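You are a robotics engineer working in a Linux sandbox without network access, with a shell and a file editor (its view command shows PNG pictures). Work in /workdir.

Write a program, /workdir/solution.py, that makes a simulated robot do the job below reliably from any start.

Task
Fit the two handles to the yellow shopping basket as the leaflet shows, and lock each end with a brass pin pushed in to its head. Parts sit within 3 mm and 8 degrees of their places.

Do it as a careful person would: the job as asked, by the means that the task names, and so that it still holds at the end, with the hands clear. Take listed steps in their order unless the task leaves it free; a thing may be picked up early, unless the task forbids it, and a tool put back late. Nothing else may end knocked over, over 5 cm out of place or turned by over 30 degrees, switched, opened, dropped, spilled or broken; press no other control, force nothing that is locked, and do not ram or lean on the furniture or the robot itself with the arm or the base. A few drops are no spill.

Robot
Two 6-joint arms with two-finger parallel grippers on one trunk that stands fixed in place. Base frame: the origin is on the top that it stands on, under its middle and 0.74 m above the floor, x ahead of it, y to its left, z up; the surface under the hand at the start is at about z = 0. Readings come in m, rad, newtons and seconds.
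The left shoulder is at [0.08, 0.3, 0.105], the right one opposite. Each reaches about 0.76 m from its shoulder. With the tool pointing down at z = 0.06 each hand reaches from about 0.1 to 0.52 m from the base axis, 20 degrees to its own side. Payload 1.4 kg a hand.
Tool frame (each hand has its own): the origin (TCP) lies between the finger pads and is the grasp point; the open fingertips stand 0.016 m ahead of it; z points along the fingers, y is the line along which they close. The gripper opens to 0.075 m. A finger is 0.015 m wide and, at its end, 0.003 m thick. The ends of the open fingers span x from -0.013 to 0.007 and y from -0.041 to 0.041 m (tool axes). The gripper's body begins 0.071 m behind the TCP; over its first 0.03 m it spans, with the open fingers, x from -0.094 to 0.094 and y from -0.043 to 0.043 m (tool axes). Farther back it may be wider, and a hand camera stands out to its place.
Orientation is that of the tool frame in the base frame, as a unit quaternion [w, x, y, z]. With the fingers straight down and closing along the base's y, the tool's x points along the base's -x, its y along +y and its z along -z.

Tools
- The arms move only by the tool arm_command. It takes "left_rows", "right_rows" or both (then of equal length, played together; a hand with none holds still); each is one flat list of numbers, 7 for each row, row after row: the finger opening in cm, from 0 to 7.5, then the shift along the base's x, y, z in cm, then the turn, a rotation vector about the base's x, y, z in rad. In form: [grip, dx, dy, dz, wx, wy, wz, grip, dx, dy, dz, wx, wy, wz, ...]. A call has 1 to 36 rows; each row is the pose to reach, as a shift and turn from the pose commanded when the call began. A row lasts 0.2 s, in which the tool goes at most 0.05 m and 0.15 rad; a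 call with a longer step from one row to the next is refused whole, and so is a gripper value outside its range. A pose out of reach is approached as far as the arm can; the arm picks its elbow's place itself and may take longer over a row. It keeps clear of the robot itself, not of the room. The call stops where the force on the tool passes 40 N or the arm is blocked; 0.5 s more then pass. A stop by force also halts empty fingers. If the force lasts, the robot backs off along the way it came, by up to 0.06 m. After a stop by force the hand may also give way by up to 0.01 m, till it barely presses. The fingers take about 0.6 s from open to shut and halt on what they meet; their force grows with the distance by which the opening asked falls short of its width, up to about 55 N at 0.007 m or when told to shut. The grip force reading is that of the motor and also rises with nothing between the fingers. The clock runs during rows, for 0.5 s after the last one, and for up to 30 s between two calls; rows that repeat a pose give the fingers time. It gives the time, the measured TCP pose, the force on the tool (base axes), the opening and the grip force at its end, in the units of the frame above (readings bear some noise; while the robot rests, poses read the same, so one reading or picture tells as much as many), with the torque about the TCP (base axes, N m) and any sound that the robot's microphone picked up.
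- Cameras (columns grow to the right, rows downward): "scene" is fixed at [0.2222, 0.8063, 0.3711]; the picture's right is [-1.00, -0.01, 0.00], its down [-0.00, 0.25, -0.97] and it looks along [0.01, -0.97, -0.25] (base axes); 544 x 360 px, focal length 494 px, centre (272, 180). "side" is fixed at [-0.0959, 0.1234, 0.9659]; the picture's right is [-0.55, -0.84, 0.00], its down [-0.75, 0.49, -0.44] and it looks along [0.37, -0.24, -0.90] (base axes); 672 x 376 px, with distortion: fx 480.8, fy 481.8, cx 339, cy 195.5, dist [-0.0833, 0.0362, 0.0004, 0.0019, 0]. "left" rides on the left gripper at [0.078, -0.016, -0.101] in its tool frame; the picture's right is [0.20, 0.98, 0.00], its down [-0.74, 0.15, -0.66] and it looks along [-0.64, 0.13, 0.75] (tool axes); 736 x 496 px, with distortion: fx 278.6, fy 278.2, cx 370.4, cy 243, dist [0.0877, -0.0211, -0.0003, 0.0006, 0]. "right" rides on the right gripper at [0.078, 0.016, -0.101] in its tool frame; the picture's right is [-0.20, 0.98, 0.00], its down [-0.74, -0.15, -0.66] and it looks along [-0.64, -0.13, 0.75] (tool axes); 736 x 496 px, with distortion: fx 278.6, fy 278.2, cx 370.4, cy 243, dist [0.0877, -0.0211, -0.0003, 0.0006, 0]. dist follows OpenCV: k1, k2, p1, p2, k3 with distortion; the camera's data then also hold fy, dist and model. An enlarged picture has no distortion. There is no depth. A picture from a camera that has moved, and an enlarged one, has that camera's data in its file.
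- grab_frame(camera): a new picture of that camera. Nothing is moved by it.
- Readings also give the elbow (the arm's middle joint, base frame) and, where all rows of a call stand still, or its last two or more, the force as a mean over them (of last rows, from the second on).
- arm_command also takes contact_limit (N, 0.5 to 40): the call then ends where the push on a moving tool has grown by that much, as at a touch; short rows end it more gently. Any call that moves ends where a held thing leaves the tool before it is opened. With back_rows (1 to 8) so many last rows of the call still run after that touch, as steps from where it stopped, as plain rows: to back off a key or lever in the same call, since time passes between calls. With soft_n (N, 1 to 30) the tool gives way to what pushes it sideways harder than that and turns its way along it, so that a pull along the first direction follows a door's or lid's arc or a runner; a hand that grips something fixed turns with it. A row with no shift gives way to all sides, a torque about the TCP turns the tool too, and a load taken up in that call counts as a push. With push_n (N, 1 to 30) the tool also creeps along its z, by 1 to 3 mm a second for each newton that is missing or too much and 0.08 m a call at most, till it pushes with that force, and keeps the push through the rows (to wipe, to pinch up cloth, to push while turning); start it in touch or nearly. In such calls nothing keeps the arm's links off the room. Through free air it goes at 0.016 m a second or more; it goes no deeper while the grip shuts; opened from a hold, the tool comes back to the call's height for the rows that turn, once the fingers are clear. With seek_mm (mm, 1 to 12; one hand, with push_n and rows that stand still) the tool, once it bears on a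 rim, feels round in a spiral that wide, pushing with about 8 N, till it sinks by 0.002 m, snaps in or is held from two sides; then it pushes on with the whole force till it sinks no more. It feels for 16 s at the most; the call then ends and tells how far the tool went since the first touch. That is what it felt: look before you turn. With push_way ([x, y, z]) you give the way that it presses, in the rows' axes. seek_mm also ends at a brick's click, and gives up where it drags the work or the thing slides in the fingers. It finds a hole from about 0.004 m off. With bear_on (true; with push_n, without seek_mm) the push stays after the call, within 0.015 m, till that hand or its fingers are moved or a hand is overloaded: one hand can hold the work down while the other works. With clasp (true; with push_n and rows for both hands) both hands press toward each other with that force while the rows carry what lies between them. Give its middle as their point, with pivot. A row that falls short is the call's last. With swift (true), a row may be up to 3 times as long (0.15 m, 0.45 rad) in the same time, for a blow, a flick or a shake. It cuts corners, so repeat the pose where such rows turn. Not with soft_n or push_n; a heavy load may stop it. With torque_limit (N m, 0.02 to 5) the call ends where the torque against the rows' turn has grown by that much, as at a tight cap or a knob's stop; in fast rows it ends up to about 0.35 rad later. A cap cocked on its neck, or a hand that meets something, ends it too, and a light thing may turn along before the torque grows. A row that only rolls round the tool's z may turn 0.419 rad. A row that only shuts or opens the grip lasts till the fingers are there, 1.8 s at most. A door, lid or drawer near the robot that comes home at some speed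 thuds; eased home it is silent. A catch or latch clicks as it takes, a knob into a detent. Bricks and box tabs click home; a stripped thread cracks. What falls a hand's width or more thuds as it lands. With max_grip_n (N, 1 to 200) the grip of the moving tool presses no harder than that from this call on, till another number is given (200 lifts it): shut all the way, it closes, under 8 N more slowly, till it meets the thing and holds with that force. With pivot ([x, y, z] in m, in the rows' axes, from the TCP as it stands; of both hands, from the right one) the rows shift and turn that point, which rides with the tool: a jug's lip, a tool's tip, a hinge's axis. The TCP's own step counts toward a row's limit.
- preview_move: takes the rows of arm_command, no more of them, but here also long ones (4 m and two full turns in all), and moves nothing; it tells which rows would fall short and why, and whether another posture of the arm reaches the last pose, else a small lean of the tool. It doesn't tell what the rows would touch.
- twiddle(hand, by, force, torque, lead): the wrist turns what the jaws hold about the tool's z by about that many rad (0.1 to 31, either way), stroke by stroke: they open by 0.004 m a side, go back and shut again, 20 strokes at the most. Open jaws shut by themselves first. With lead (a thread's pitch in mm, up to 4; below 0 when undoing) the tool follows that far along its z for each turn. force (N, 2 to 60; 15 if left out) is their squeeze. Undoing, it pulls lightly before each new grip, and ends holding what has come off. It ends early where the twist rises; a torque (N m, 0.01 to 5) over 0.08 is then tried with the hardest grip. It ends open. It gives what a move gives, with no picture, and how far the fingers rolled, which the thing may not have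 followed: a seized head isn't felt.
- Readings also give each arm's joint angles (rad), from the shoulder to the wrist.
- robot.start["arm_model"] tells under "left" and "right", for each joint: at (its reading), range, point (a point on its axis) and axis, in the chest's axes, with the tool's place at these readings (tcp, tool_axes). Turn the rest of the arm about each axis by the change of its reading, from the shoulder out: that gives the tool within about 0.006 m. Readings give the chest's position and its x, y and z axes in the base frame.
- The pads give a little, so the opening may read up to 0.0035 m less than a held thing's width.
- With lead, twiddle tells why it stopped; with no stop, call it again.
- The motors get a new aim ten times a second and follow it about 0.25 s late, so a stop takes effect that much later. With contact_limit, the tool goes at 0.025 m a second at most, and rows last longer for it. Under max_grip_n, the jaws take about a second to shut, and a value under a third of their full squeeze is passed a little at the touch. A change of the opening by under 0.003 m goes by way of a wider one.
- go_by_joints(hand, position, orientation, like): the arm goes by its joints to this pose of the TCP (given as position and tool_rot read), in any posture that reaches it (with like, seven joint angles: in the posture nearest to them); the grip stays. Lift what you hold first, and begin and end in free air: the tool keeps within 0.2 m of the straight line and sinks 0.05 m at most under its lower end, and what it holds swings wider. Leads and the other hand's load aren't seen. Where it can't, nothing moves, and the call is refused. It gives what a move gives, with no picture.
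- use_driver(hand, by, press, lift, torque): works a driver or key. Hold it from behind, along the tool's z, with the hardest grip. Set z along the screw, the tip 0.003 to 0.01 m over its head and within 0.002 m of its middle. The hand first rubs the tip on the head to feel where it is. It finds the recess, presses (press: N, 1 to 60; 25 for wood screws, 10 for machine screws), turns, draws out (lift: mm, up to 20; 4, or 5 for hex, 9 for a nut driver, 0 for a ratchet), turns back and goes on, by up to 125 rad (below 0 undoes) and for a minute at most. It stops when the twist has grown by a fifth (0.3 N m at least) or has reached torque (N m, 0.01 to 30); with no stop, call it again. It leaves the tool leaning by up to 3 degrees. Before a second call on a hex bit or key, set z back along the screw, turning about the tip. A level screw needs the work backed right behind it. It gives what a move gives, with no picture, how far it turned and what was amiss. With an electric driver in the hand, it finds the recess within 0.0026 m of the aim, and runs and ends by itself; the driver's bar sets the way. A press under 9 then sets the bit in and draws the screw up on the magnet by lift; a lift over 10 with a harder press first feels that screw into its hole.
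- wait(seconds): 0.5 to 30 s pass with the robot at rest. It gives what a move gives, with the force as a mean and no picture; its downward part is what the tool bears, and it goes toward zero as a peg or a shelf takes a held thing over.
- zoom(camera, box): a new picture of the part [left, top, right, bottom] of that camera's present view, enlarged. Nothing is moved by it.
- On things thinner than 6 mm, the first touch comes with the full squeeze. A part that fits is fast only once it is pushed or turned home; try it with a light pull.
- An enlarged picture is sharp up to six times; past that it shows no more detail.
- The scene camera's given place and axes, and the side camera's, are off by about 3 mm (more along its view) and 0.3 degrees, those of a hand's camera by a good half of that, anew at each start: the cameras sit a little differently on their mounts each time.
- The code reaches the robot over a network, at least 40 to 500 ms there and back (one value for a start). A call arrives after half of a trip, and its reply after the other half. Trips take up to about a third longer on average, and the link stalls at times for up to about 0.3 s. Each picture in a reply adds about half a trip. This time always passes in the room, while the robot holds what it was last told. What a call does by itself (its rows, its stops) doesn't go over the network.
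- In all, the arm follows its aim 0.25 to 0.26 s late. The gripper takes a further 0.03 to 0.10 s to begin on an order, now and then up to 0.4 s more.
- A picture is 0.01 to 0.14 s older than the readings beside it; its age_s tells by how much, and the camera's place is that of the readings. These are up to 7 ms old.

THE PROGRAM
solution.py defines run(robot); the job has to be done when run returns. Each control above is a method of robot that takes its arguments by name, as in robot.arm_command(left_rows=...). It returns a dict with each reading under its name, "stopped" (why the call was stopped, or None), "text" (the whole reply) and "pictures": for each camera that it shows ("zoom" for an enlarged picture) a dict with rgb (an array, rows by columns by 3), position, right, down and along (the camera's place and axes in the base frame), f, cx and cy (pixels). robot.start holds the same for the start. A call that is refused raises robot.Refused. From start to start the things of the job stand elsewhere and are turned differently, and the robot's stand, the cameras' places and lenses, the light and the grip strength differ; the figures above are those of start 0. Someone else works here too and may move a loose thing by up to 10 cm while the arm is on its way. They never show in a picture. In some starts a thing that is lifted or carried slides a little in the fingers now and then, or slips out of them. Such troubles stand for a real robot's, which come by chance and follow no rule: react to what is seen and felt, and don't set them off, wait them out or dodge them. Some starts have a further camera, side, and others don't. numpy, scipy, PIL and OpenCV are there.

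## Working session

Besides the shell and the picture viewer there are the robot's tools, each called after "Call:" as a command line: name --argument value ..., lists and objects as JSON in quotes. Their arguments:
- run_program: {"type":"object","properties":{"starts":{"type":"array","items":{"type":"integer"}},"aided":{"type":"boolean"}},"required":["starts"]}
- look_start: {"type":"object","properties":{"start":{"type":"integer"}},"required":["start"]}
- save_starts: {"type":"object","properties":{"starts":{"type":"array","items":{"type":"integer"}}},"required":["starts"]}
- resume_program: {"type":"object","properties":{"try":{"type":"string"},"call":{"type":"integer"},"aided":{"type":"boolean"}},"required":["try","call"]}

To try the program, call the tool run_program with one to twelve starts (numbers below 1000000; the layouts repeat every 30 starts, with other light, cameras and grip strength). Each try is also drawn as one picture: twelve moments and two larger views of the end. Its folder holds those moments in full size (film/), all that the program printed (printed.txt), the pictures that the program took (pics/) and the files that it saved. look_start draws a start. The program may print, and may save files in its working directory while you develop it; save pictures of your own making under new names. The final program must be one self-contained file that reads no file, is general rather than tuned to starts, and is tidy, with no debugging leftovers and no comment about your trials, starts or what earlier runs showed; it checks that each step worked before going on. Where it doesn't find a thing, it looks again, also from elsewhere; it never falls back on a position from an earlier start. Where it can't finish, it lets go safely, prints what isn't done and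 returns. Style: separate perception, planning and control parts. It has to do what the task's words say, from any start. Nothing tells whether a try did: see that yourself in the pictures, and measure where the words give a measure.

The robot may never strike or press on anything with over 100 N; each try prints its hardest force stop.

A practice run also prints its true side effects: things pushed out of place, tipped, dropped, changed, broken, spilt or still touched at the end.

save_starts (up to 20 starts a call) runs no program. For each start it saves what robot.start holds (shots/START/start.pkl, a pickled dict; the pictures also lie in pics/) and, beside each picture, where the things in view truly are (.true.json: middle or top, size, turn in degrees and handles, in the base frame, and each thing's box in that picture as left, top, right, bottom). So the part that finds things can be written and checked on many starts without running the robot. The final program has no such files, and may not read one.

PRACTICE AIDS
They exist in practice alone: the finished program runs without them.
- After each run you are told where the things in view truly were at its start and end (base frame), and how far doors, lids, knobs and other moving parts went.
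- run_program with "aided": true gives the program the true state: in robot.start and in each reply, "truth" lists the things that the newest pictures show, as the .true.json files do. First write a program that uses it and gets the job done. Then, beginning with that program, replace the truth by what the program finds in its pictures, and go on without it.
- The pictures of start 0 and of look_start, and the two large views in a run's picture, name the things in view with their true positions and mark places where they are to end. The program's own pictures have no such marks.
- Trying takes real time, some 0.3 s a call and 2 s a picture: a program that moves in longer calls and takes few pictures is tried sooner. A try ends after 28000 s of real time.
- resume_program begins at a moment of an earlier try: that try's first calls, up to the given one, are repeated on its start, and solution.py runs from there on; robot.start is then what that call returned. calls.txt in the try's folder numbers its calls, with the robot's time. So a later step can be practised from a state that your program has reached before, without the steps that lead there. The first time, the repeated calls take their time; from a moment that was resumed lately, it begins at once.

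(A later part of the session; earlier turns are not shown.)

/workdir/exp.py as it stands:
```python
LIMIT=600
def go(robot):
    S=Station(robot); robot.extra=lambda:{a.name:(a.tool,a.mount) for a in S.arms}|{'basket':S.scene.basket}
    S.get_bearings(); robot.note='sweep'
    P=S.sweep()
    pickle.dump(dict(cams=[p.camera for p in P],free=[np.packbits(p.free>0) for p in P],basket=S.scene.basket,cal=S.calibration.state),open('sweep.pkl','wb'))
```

```bash
cd /workdir && ls && wc -l src/*.py dev.py devrun.py exp.py && cat src/10_base.py src/20_models.py
```

```text
__pycache__
ba.py
build.sh
cat.py
crop.py
dev.py
devrun.py
exp.py
kin_fit.py
layouts.py
lib0.py
lib1.py
mont.py
pics
runs
shots
solution.py
src
start0
summ.py
t.py
t2.py
tmp
   73 src/10_base.py
   66 src/20_models.py
  209 src/30_picture.py
  144 src/32_basket.py
   71 src/34_parts.py
   28 src/36_table.py
  111 src/50_kinematics.py
  227 src/52_paths.py
   86 src/55_calibration.py
   40 src/56_views.py
   40 src/58_scene.py
   11 src/60_grips.py
  122 src/70_arm.py
  101 src/75_lookout.py
   51 dev.py
   38 devrun.py
    6 exp.py
 1424 total
"""Fits two handles to a woven basket and locks their four ends with brass pins."""

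import itertools
from dataclasses import dataclass, field, replace

import cv2
import numpy as np
from scipy.spatial.transform import Rotation

# =============================================================================
# Rigid motions
# =============================================================================

MM = 0.001
EX, EY, EZ = np.eye(3)
CUBE = np.array(list(itertools.product((-1, 1), repeat=3)))


def turn(rotvec):
    return Rotation.from_rotvec(np.array(rotvec, float)).as_matrix()


def rotvec(matrix):
    return Rotation.from_matrix(matrix[..., :3, :3]).as_rotvec()


def pose(position=(0, 0, 0), rotation=np.eye(3)):
    result = np.eye(4)
    result[:3, :3], result[:3, 3] = rotation, position
    return result


def upright(x, y, yaw, z=0.0):
    return pose((x, y, z), turn(yaw * EZ))


def inverse(frame):
    return np.linalg.inv(frame)


def carry(frame, points):
    """The points, given in the frame, in the axes that the frame is given in."""
    return np.asarray(points) @ frame[:3, :3].T + frame[:3, 3]


def nudge(step):
    """The motion of a six-vector: shift, then rotation vector."""
    return pose(step[:3], turn(step[3:]))


def six(frame):
    return np.r_[frame[:3, 3], rotvec(frame)]


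def shifted(frame, shift):
    return pose(shift) @ frame


def yaw_of(frame):
    return np.arctan2(frame[1, 0], frame[0, 0])


def wrap(angle, period=2 * np.pi):
    return (angle + period / 2) % period - period / 2


def unit(vector):
    return vector / np.maximum(np.linalg.norm(vector, axis=-1, keepdims=True), 1e-12)


def length(vector):
    return np.linalg.norm(vector, axis=-1)


# =============================================================================
# The parts and the gripper
# =============================================================================

YELLOW, WHITE, GREEN, TABLE = range(4)
COLOURS = np.array([(190, 158, 14), (170, 170, 168), (18, 120, 62), (95, 128, 95)], float)

# Basket: origin under its middle, x along the long walls, sockets on the walls at +y and -y.
PITCH, STRAP = 17.5 * MM, 15 * MM
BASKET_HALF = np.array([6 * PITCH, 4 * PITCH])
BASKET_HEIGHT, WEAVE_FOOT = 110 * MM, 2 * MM
SOCKET_X, SOCKET_HALF_WIDTH = 50 * MM, 12.25 * MM
SOCKET_BACK, SLOT_Y, SOCKET_FACE = 72 * MM, 80.5 * MM, 89 * MM
SOCKET_FOOT, HOLE_Z, SOCKET_TOP = 68 * MM, 88.5 * MM, 106.5 * MM
LEG_WIDTH, HANDLE_THICKNESS, ARCH_Z, HANDLE_HEIGHT = 14 * MM, 7 * MM, 62 * MM, 119 * MM
SEATED_Z, STORED_Z = 73.5 * MM, 5 * MM
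HEAD_RADIUS, HEAD_HALF, SHANK_RADIUS, PIN_TIP = 5.5 * MM, 7.5 * MM, 2.5 * MM, 23.5 * MM
HOLDER_SIZE, HOLDER_OFFSET = np.array([144, 90, 24]) * MM, 25 * MM
LEAFLET_HALF, LEAFLET_SLOPE, LEAFLET_LEAN = 0.21, 0.3, 0.47


def socket_boxes():
    """Low and high corners of the four sockets."""
    for x, side in itertools.product((-SOCKET_X, SOCKET_X), (-1, 1)):
        ys = sorted((side * SOCKET_BACK, side * SOCKET_FACE))
        yield (np.array([x - SOCKET_HALF_WIDTH, ys[0], SOCKET_FOOT]), np.array([x + SOCKET_HALF_WIDTH, ys[1], SOCKET_TOP]))


def weave_cells():
    """Each crossing of straps: middle, normal, the upper strap's direction and colour, the lower one's colour."""
    stripes = [(YELLOW, YELLOW, WHITE, WHITE), (WHITE, WHITE, YELLOW, YELLOW)]
    rows = (YELLOW, GREEN, YELLOW, YELLOW, GREEN, GREEN)
    for i, j in itertools.product(range(12), range(8)):
        middle = np.array([(i - 5.5) * PITCH, (j - 3.5) * PITCH, WEAVE_FOOT + 0.5 * MM])
        across, along = stripes[0][i % 4], stripes[1][j % 4]
        yield (middle, EZ, EY, across, along) if (i + j) % 2 else (middle, EZ, EX, along, across)
    for axis, side, outer in itertools.product((0, 1), (-1, 1), (True, False)):
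        run, out, count = (EX, EY)[axis], side * (EY, EX)[axis], (12, 8)[axis]
        normal = out if outer else -out
        for i, k in itertools.product(range(count), range(6)):
            rim = k == 5
            middle = ((i - (count - 1) / 2) * PITCH * run + BASKET_HALF[1 - axis] * out
                      + ((k + 0.5) * PITCH + WEAVE_FOOT) * EZ + (1.7 if rim else 0.7) * MM * normal)
            upright_on_top = (i % 2 == 0) == (side > 0) if rim else ((i + k) % 2 == 0) == outer
            if upright_on_top:
                yield middle, normal, EZ, stripes[axis][i % 4], rows[k]
            else:
                yield middle, normal, run, rows[k], rows[k] if rim else stripes[axis][i % 4]


# Gripper, in tool axes: convex pieces of one finger, with y counted from its pad.
FINGER_PIECES = [MM * np.array(piece) for piece in (
    [(5.5, 0, 16), (-5, 0, 16), (5.5, 3, 16), (-5, 3, 16), (5.5, 0, -6), (-27, 0, -6), (5.5, 6, -6), (-27, 6, -6)],
    [(5.5, 0, -6), (-27, 0, -6), (5.5, 6, -6), (-27, 6, -6), (5.5, 0, -62), (5.5, 26, -62), (5.5, 25, -46),
     (-52, 0, -29), (-52, 17, -29), (-52, 0, -62), (-52, 26, -62)],
    [(-52, 0, -29), (-52, 17, -29), (-52, 0, -62), (-52, 26, -62), (-94, 0, -46), (-94, 26, -46), (-94, 0, -71),
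     (-94, 26, -71)])]
PALM = MM * np.array(list(itertools.product((-94, 8), (-45, 45), (-61, -92))))
CARRIAGE = MM * np.array(list(itertools.product((-94, 8), (0, 27), (-61, -72))))


def gripper_pieces(gap):
    fingers = [(piece + gap / 2 * EY) * (1, side, 1) for piece in [*FINGER_PIECES, CARRIAGE] for side in (-1, 1)]
    return [*fingers, PALM]
```

```bash
cd /workdir && cat src/30_picture.py src/32_basket.py src/34_parts.py src/36_table.py
```

```text
# =============================================================================
# Perception: pictures
# =============================================================================

class Picture:
    """One picture with its lens and the pose of its camera in base axes."""

    def __init__(self, data, balance=1.0):
        self.rgb = np.asarray(data["rgb"], np.float32) * np.float32(balance)
        self.height, self.width = self.rgb.shape[:2]
        self.focal = np.array([data["f"], data.get("fy", data["f"])], float)
        self.centre = np.array([data["cx"], data["cy"]], float) - 0.5
        self.dist = np.array(data.get("dist", np.zeros(5)), float)
        axes = np.column_stack([data["right"], data["down"], data["along"]])
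        self.camera = pose(data["position"], Rotation.from_matrix(axes).as_matrix())
        self.free = np.ones((self.height, self.width), np.float32)

    @property
    def eye(self):
        return self.camera[:3, 3]

    def project(self, points):
        """The pixels of points given in the camera's axes."""
        depth = points[..., 2]
        x, y = (points[..., i] / np.maximum(depth, 1e-3) for i in (0, 1))
        k1, k2, p1, p2, k3 = self.dist
        r2 = x * x + y * y
        gain = 1 + r2 * (k1 + r2 * (k2 + r2 * k3))
        bent = np.stack([x * gain + 2 * p1 * x * y + p2 * (r2 + 2 * x * x),
                         y * gain + p1 * (r2 + 2 * y * y) + 2 * p2 * x * y], -1)
        bent[(r2 > 3.0) | (depth < 0.01)] = -50.0
        return bent * self.focal + self.centre

    def pixels(self, points):
        """The pixels of points given in base axes."""
        return self.project((np.asarray(points) - self.eye) @ self.camera[:3, :3])

    def on_level(self, pixels, height):
        """Where the rays of the pixels (N, 2) meet a level plane; far away if they don't."""
        lens = np.array([[self.focal[0], 0, self.centre[0]], [0, self.focal[1], self.centre[1]], [0, 0, 1]])
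        flat = cv2.undistortPoints(np.array(pixels, float).reshape(-1, 1, 2), lens, self.dist)[:, 0]
        rays = np.c_[flat, np.ones(len(flat))] @ self.camera[:3, :3].T
        return self.eye + rays * (height - self.eye[2]) / np.minimum(rays[:, 2:], -1e-3)

    def shows(self, pixels):
        """Which pixels lie in the picture and are not covered."""
        return sample(self.free, pixels, cv2.BORDER_CONSTANT) > 0.99

    def cover(self, pieces, margin):
        """Marks the pixels of convex pieces (corners in base axes) as covered, with a margin in radians."""
        covered = np.zeros(self.free.shape, np.uint8)
        blend = np.linspace(0, 1, 7)[:, None, None, None]
        for piece in pieces:
            points = carry(inverse(self.camera), (blend * piece[:, None] + (1 - blend) * piece).reshape(-1, 3))
            points = points[(length(points[:, :2]) < 1.7 * points[:, 2]) & (points[:, 2] > 0.01)]
            if len(points) > 2:
                cv2.fillConvexPoly(covered, cv2.convexHull(np.round(self.project(points)).astype(np.int32)), 1)
        self.free = self.free * (cv2.distanceTransform(1 - covered, cv2.DIST_L2, 3) > margin * self.focal[0])


def sample(image, pixels, border=cv2.BORDER_REPLICATE):
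    """The image's values at pixels of any array shape."""
    flat = np.asarray(pixels, np.float32).reshape(-1, 2)
    grid = np.zeros((len(flat) // 1024 + 1, 1024, 2), np.float32)
    grid.reshape(-1, 2)[:len(flat)] = flat
    values = cv2.remap(image, grid, None, cv2.INTER_LINEAR, borderMode=border)
    return values.reshape(-1, *image.shape[2:])[:len(flat)].reshape(*np.shape(pixels)[:-1], *image.shape[2:])


def white_balance(rgb):
    """Gains that make the gripper's body, at the foot of a hand's picture, neutral grey."""
    height, width = rgb.shape[:2]
    grey = np.asarray(rgb[int(0.82 * height):int(0.94 * height), int(0.42 * width):int(0.55 * width)], float).mean((0, 1))
    return np.clip(grey[1] / grey, 0.8, 1.25)


def tint(rgb):
    """Redness and blueness; shade hardly changes them."""
    logs = np.log(np.asarray(rgb, np.float32) + 14)
    return logs[..., [0, 2]] - logs[..., 1:2]


def ramp(values, none, full):
    return np.clip((values - none) / (full - none), 0, 1)


def handle_colour(rgb):
    red, blue = np.moveaxis(tint(rgb), -1, 0)
    return ramp(red + 0.12 * blue, 0.15, 0.23) * ramp(red, 0.56, 0.48) * ramp(blue + red, -0.42, -0.3)


def brass_colour(rgb):
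    red, blue = np.moveaxis(tint(rgb), -1, 0)
    return ramp(blue + 1.2 * np.abs(red - 0.02), -0.2, -0.36) * ramp(red, -0.12, -0.04)


def table_colour(rgb):
    red, blue = np.moveaxis(tint(rgb), -1, 0)
    return ramp(np.hypot(red + 0.21, blue + 0.19), 0.17, 0.11)


# =============================================================================
# Perception: fitting a model's edges to pictures
# =============================================================================

@dataclass
class Matches:
    """Model points, each with the line in the picture on which it was found."""
    picture: Picture
    points: np.ndarray
    pixels: np.ndarray
    normals: np.ndarray
    tolerance: float = 1.0
    tried: int = 0

    def misses(self, frame):
        """Distances from the lines, in units of the tolerance."""
        return np.sum((self.picture.pixels(carry(frame, self.points)) - self.pixels) * self.normals, -1) / self.tolerance


@dataclass
class Fit:
    """A pose in base axes, how well its six parts are known, and how well the model agreed."""
    frame: np.ndarray
    information: np.ndarray = field(default_factory=lambda: np.zeros((6, 6)))
    likeness: float = 0.0
    edges: int = 0


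def edge_normals(picture, frame, points, tangents, outward):
    """Pixels of edge points, the edges' normals in the picture, and pixels per metre across them."""
    pixels, along, across = (picture.pixels(carry(frame, points + 1e-4 * step)) for step in (0, tangents, outward))
    normals = unit(along - pixels)[:, ::-1] * (1, -1)
    scale = np.sum((across - pixels) * normals, -1) / 1e-4
    return pixels, normals * np.sign(scale)[:, None], np.abs(scale)


def profiles(picture, pixels, normals, reach, stride=1.0):
    """Colours along each normal, out to so many strides, smoothed along the edge."""
    steps = stride * np.arange(-reach, reach + 1)[None, :, None]
    line = pixels[:, None] + steps * normals[:, None]
    sideways = stride * (normals[:, ::-1] * (1, -1))[:, None]
    return sum(sample(picture.rgb, line + shift * sideways) for shift in (-1, 0, 1)) / 3


def sides(values, width):
    """Means of the values just before and just after each place of a profile."""
    total = np.cumsum(np.concatenate([0 * values[:, :1], values], 1), 1)
    count = values.shape[1]
    before = total[:, width:count - width] - total[:, :count - 2 * width]
    after = total[:, 2 * width + 1:] - total[:, width + 1:count - width + 1]
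    return before / width, after / width


def halfway(colours, index, span=2):
    """Where between samples the colour has gone half the way from one side to the other."""
    window = np.take_along_axis(colours, (index[:, None] + np.arange(-span, span + 1))[..., None], 1)
    change = window[:, -1] - window[:, 0]
    share = np.einsum("nkc,nc->nk", window - window[:, :1], change) / np.maximum(np.sum(change ** 2, -1), 1)[:, None]
    return index + span - (np.clip(share, 0, 1).sum(1) - 0.5)


def solve_pose(frame, matches, guess, spread):
    """The pose that puts the model points on their lines; it leans on the guess by the six spreads."""
    prior = np.diag(1 / np.square(spread)) if np.ndim(spread) == 1 else np.linalg.inv(spread)
    for _ in range(4):
        misses = np.concatenate([m.misses(frame) for m in matches])
        slopes = np.column_stack([np.concatenate([m.misses(frame @ nudge(1e-5 * step)) for m in matches]) - misses
                                  for step in np.eye(6)]) / 1e-5
        weights = 1 / (1 + misses ** 2) ** 2
        information = slopes.T @ (slopes * weights[:, None]) + prior
        frame = frame @ nudge(-np.linalg.solve(information, slopes.T @ (weights * misses) + prior @ six(inverse(guess) @ frame)))
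    return frame, information


def match_outline(model, picture, frame, reach):
    """Looks, within the reach (m) of each point of the model's outline, for where its colour ends."""
    points, tangents, outward = model.outline(carry(inverse(frame), picture.eye))
    pixels, normals, _ = edge_normals(picture, frame, points, tangents, outward)
    use = picture.shows(pixels)
    points, pixels, normals = points[use], pixels[use], normals[use]
    if not use.any():
        return Matches(picture, points, pixels, normals)
    scale = picture.focal[0] / np.median(length(carry(frame, points) - picture.eye))
    stride = max(1.0, reach * scale / 12, 0.2 * MM * scale)
    far = int(np.ceil(max(reach * scale / stride, 2)))
    colours = profiles(picture, pixels, normals, far + 3, stride)
    inside, outside = sides(model.colour(colours), 3)
    before, after = sides(np.log(colours[:, 1:-1] + 14), 2)
    sharp = np.minimum(length(after - before), 0.6)
    score = (inside - 0.8 * outside) * (0.2 + sharp) * (1 - 0.3 * (np.arange(-far, far + 1) / far) ** 2)
    places = pixels + normals * stride * (halfway(colours, score.argmax(1) + 3) - far - 3)[:, None]
    found = (score.max(1) > 0.12) & picture.shows(places)
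    return Matches(picture, points[found], places[found], normals[found],
                   max(0.6, 0.25 * MM * scale, 0.4 * reach * scale), int(use.sum()))


def fit_outline(model, pictures, guess, spread, reaches, start=None):
    """Fits a model of one colour to pictures, with ever shorter reach."""
    frame = guess if start is None else start
    for reach in reaches:
        found = [match_outline(model, picture, frame, reach) for picture in pictures]
        if sum(len(m.points) for m in found) < 8:
            return Fit(guess)
        frame, information = solve_pose(frame, found, guess, spread)
    edges = sum(int(np.sum(np.abs(m.misses(frame)) < 1.5)) for m in found)
    return Fit(frame, information, edges / sum(m.tried for m in found), edges)

# =============================================================================
# Perception: the basket
# =============================================================================

class Weave:
    """The basket's straps as a model: coloured cells and the edges between them."""

    def __init__(self):
        self.cells, self.normals, runs, self.colours, under = map(np.array, zip(*weave_cells()))
        edges = []
        for cell, normal, run, top, below in zip(self.cells, self.normals, runs, self.colours, under):
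            for side, shift in itertools.product((-1, 1), (-3.5 * MM, 3.5 * MM)):
                outward = side * np.cross(normal, run)
                beyond = cell + PITCH * outward
                on_basket = (np.abs(beyond[:2]) < BASKET_HALF + 3 * MM).all() and 0 < beyond[2] < BASKET_HEIGHT - 3 * MM
                if top != below and on_basket and (cell[2] < 4 * PITCH or outward[2] <= 0):
                    edges.append((cell + STRAP / 2 * outward + shift * run, normal, run, outward, top, below))
        self.points, self.edge_normals, self.tangents, self.outward, inner, outer = map(np.array, zip(*edges))
        self.steps = tint(COLOURS)[outer] - tint(COLOURS)[inner]

    @staticmethod
    def visible(points, normals, eye, sockets=True):
        """Which points of the weave an eye at that place in the basket's frame sees."""
        sight = eye - points
        facing = np.sum(sight * normals, -1) > 0.2 * length(sight)
        inner = np.sum(points[:, :2] * normals[:, :2], -1) <= 0
        at_rim = points[:, :2] + sight[..., :2] * ((BASKET_HEIGHT - points[:, 2]) / np.maximum(sight[..., 2], 1e-6))[..., None]
        seen = facing & (~inner | (np.abs(at_rim) < BASKET_HALF).all(-1))
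        for low, high in socket_boxes() if sockets else ():
            ends = (np.array([low - MM, high + MM])[:, None] - points) / np.where(sight == 0, 1e-9, sight)
            enter, leave = ends.min(0).max(-1), ends.max(0).min(-1)
            seen &= (enter > leave) | (leave < 0)
        return seen

    def match(self, picture, frame, reach):
        """Looks for each strap edge within the reach (m) of where the pose puts it."""
        eye = carry(inverse(frame), picture.eye)
        pixels, normals, scale = edge_normals(picture, frame, self.points, self.tangents, self.outward)
        use = self.visible(self.points, self.edge_normals, eye) & picture.shows(pixels) & (scale * STRAP > 4)
        pixels, normals, scale, steps = pixels[use], normals[use], scale[use], self.steps[use]
        if not use.any():
            return Matches(picture, self.points[use], pixels, normals)
        limits = np.clip(reach * scale, 1.5, 40)
        far = int(np.ceil(limits.max()))
        colours = profiles(picture, pixels, normals, far + 2)
        before, after = sides(tint(colours), 2)
        change = after - before
        strength = np.einsum("nkc,nc->nk", change, steps) / np.sum(steps ** 2, -1)[:, None]
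        offsets = np.abs(np.arange(-far, far + 1)) / limits[:, None]
        fits = (strength * length(steps)[:, None] > 0.9 * length(change)) & (offsets <= 1)
        score = np.where(fits, strength * (1 - 0.3 * offsets ** 2), 0)
        places = pixels + normals * (halfway(colours, score.argmax(1) + 2) - far - 2)[:, None]
        found = (score.max(1) > 0.3) & picture.shows(places)
        return Matches(picture, self.points[use][found], places[found], normals[found],
                       max(0.7, 0.4 * reach * picture.focal[0] / length(eye)), int(use.sum()))

    def likeness(self, picture, tints, frames, sockets=False):
        """For each pose, how well the picture's colours agree with the weave's (at most 1), and how many cells show."""
        frames = inverse(picture.camera) @ frames
        rotations, origins = frames[:, :3, :3], frames[:, None, :3, 3]
        eyes = -origins @ rotations
        pixels = picture.project(self.cells @ rotations.transpose(0, 2, 1) + origins)
        seen = self.visible(self.cells, self.normals, eyes[0] if sockets else eyes, sockets) & picture.shows(pixels)
        weights = seen[..., None] / np.maximum(seen.sum(-1), 1)[:, None, None]
        observed, expected = sample(tints, pixels), tint(COLOURS)[self.colours][None]
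        observed, expected = (values - np.sum(values * weights, 1, keepdims=True) for values in (observed, expected))
        both, first, second = (np.sum(weights * a * b, (1, 2))
                               for a, b in ((observed, expected), (observed, observed), (expected, expected)))
        return both / np.sqrt(np.maximum(first, 0.25 * second) * second + 1e-9), seen.sum(-1)


WEAVE_MODEL = Weave()
LOOSE = np.array([0.03, 0.03, 0.03, 0.15, 0.15, 0.15])


def is_basket(fit):
    return fit.likeness > 0.72 and fit.edges >= 50


def fit_basket(picture, guess, reaches=(8 * MM, 6 * MM, 4 * MM, 2.5 * MM, 1.5 * MM)):
    """The basket's pose, from a guess that is within about half a strap."""
    frame = guess
    for reach in reaches:
        found = WEAVE_MODEL.match(picture, frame, reach)
        if len(found.points) < 12:
            return Fit(guess)
        frame, information = solve_pose(frame, [found], guess, LOOSE)
    likeness, _ = WEAVE_MODEL.likeness(picture, tint(picture.rgb), frame[None], sockets=True)
    return Fit(frame, information, float(likeness[0]), int(np.sum(np.abs(found.misses(frame)) < 1.4)))


def search_basket(picture, frames, tries=12):
    """The best fit that can be reached from any of many rough poses."""
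    blur = 3.5 * MM * picture.focal[0] / np.median(length(frames[:, :3, 3] - picture.eye))
    tints = cv2.GaussianBlur(tint(picture.rgb), (0, 0), blur)
    scores = []
    for batch in np.array_split(frames, len(frames) // 400 + 1):
        likeness, cells = WEAVE_MODEL.likeness(picture, tints, batch)
        scores.append(likeness * np.sqrt(cells))
    scores = np.concatenate(scores)
    corners = np.array([(0.1, 0, 0.05), (-0.1, 0, 0.05)]) @ frames[:, :3, :3].transpose(0, 2, 1) + frames[:, None, :3, 3]
    best = Fit(frames[0])
    for _ in range(tries):
        index = scores.argmax()
        fit = fit_basket(picture, frames[index])
        if fit.likeness ** 2 * fit.edges > best.likeness ** 2 * best.edges:
            best = fit
        if is_basket(best) and best.likeness > 0.88:
            break
        scores[length(corners - corners[index]).max(1) < 12 * MM] = -np.inf
    return best


def basket_candidates(picture):
    """Poses of a basket that stands on the table wherever the picture shows much yellow."""
    tints = tint(picture.rgb)
    yellow = ((tints[..., 1] < -1.0) & (np.abs(tints[..., 0] - 0.2) < 0.35)) * picture.free
    grid = np.array([(x, y, 0.04) for x in np.arange(0.05, 0.5, 0.007) for y in np.arange(-0.35, 0.35, 0.007)])
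    ring = np.array(list(itertools.product(np.linspace(-0.07, 0.07, 9), np.linspace(-0.07, 0.07, 9), [0])))
    density = sample(cv2.blur(yellow, (7, 7)), picture.pixels(grid[:, None] + ring), cv2.BORDER_CONSTANT).mean(1)
    places = grid[np.argsort(-density)[:330]]
    spins = np.array([upright(0, 0, yaw) for yaw in np.radians(np.arange(0, 360, 5))])
    return (np.array([pose((x, y, 0)) for x, y, _ in places])[:, None] @ spins).reshape(-1, 4, 4)


def poses_about(picture, frame):
    """The pose as it would seem if the camera were turned by some degrees."""
    tilts = np.radians(np.arange(-6, 6.1, 1))
    return np.array([picture.camera @ nudge([0, 0, 0, a, b, 0]) @ inverse(picture.camera) @ frame for a in tilts for b in tilts])


def locate_basket(picture, last=None):
    """The basket's pose: near where it last stood if it fits there, else anywhere on the table."""
    fits = [Fit(np.eye(4))]
    if last is not None:
        fits.append(fit_basket(picture, last))
        if WEAVE_MODEL.likeness(picture, picture.rgb[..., :2], last[None])[1][0] < 25:
            return fits[-1]
        if fits[-1].likeness < 0.88:
            fits.append(search_basket(picture, poses_about(picture, last), tries=4))
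    if max(fit.likeness * is_basket(fit) for fit in fits) < 0.85:
        fits.append(search_basket(picture, basket_candidates(picture)))
    return max(fits, key=lambda fit: fit.likeness * is_basket(fit))


# =============================================================================
# Perception: handles and pins
# =============================================================================

class HandleShape:
    """A flat arch. Origin: midway between the ends of its legs; x across the legs, z up."""

    colour = staticmethod(handle_colour)

    def __init__(self):
        edges = []
        for sign, rim in itertools.product((-1, 1), (-1, 1)):
            x = sign * (SOCKET_X + rim * LEG_WIDTH / 2)
            edges += [((x, 0, z), (sign * rim, 0, 0), HANDLE_THICKNESS) for z in np.arange(9 * MM, ARCH_Z, 3 * MM)]
            for angle in np.arange(0.04, np.pi / 2, 0.08):
                out = np.array([sign * np.cos(angle), 0, np.sin(angle)])
                edges.append((abs(x) * out + ARCH_Z * EZ, rim * out, HANDLE_THICKNESS))
            edges += [((sign * SOCKET_X + rim * x, 0, 0), -EZ, 3.5 * MM) for x in np.array([0.7, 2.1, 3.5]) * MM]
        self.points, self.normals, self.thickness = map(np.array, zip(*edges))

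    def outline(self, eye):
        """Points, tangents and outward directions of the outline that an eye at that place sees.

        A face seen at a grazing angle mirrors its surroundings and so counts as lying outside.
        """
        sight = unit(eye - self.points)
        rim = np.sum(self.normals * sight, -1)
        parts = []
        for face in (-1, 1):
            flat = face * sight[:, 1]
            use = (np.maximum(rim, flat) > 0.25) & (np.minimum(rim, flat) < 0.14)
            parts.append((self.points[use] + face * self.thickness[use, None] / 2 * EY,
                          np.cross(self.normals[use], EY), unit(self.normals[use] + face * EY)))
        return [np.concatenate(column) for column in zip(*parts)]


class PinShape:
    """A round pin. Origin: the middle of its head; x points to its tip."""

    colour = staticmethod(brass_colour)
    # Corners of its profile: place along x, and radius.
    PROFILE = np.array([(-HEAD_HALF, 0), (-HEAD_HALF, HEAD_RADIUS - 0.6 * MM), (-HEAD_HALF + 0.6 * MM, HEAD_RADIUS),
                        (HEAD_HALF, HEAD_RADIUS), (HEAD_HALF + 1e-6, SHANK_RADIUS), (PIN_TIP - 2.5 * MM, SHANK_RADIUS),
                        (PIN_TIP, 0.8 * MM)])

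    def outline(self, eye):
        """Points, tangents and outward directions of the outline that an eye at that place sees."""
        toward = unit(eye * (0, 1, 1))
        aside = np.cross(EX, toward)
        edges = []
        for (low, radius), (high, _) in self.PROFILE[2:4], self.PROFILE[4:6]:
            sine = radius / max(length(eye[1:]), 1.1 * radius)
            for out in (sine * toward + sign * np.sqrt(1 - sine ** 2) * aside for sign in (-1, 1)):
                edges += [(x * EX + radius * out, EX, out) for x in np.arange(low + 0.8 * MM, high - 0.4 * MM, 0.9 * MM)]
        for index, facing, count in ((1, -1, 36), (2, -1, 36), (3, 1, 36), (5, 1, 16), (6, 1, 8)):
            x, radius = self.PROFILE[index]
            for angle in np.arange(count) * 2 * np.pi / count:
                out = np.cos(angle) * toward + np.sin(angle) * aside
                edges.append((x * EX + radius * out, np.cross(EX, out), unit(facing * EX + out)))
        points, tangents, outward = map(np.array, zip(*edges))
        sight = unit(points - eye)
        across = unit(np.cross(sight, tangents))
        across *= np.sign(np.sum(across * outward, -1))[:, None]
        rays = (points + 0.08 * MM * across)[:, None] + np.arange(-32, 32, 0.25)[:, None] * MM * sight[:, None]
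        free = (length(rays[..., 1:]) > np.interp(rays[..., 0], *self.PROFILE[1:].T, left=-1, right=-1)).all(1)
        return points[free], tangents[free], across[free]


HANDLE, PIN = HandleShape(), PinShape()


# =============================================================================
# Perception: what stands on the table
# =============================================================================

def table_grid(step, height=0.0):
    xs, ys = np.meshgrid(np.arange(-0.02, 0.64, step), np.arange(-0.58, 0.62, step), indexing="ij")
    return np.stack([xs, ys, np.full(xs.shape, height)], -1)


def in_work_area(points):
    x, y = points[..., 0], points[..., 1]
    return (x > 0.02) & (x < 0.56) & (np.hypot(x - 0.06, np.abs(y) - 0.22) < 0.5) & (np.abs(y) < 0.55)


def brass_spots(picture, hiding):
    """Places on the table that show a patch of brass colour of about a pin's size."""
    brass = cv2.morphologyEx((brass_colour(picture.rgb) * picture.free > 0.5).astype(np.uint8), cv2.MORPH_CLOSE, np.ones((3, 3)))
    count, labels, stats, middles = cv2.connectedComponentsWithStats(brass)
    places = picture.on_level(middles, HEAD_RADIUS)
    depths = (places - picture.eye) @ picture.camera[:3, 2]
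    areas = stats[:, cv2.CC_STAT_AREA] * (depths / picture.focal[0]) ** 2
    likely = (np.arange(count) > 0) & (areas > 50 * MM ** 2) & (areas < 900 * MM ** 2) & in_work_area(places)
    for box in hiding:
        likely &= ~box.hides(picture.eye, places)
    ring = 0.03 * np.array([(np.cos(angle), np.sin(angle), 0) for angle in np.arange(0, 6.28, 0.2)])
    return [place for place in places[likely] if table_colour(sample(picture.rgb, picture.pixels(place + ring))).mean() > 0.2]
```

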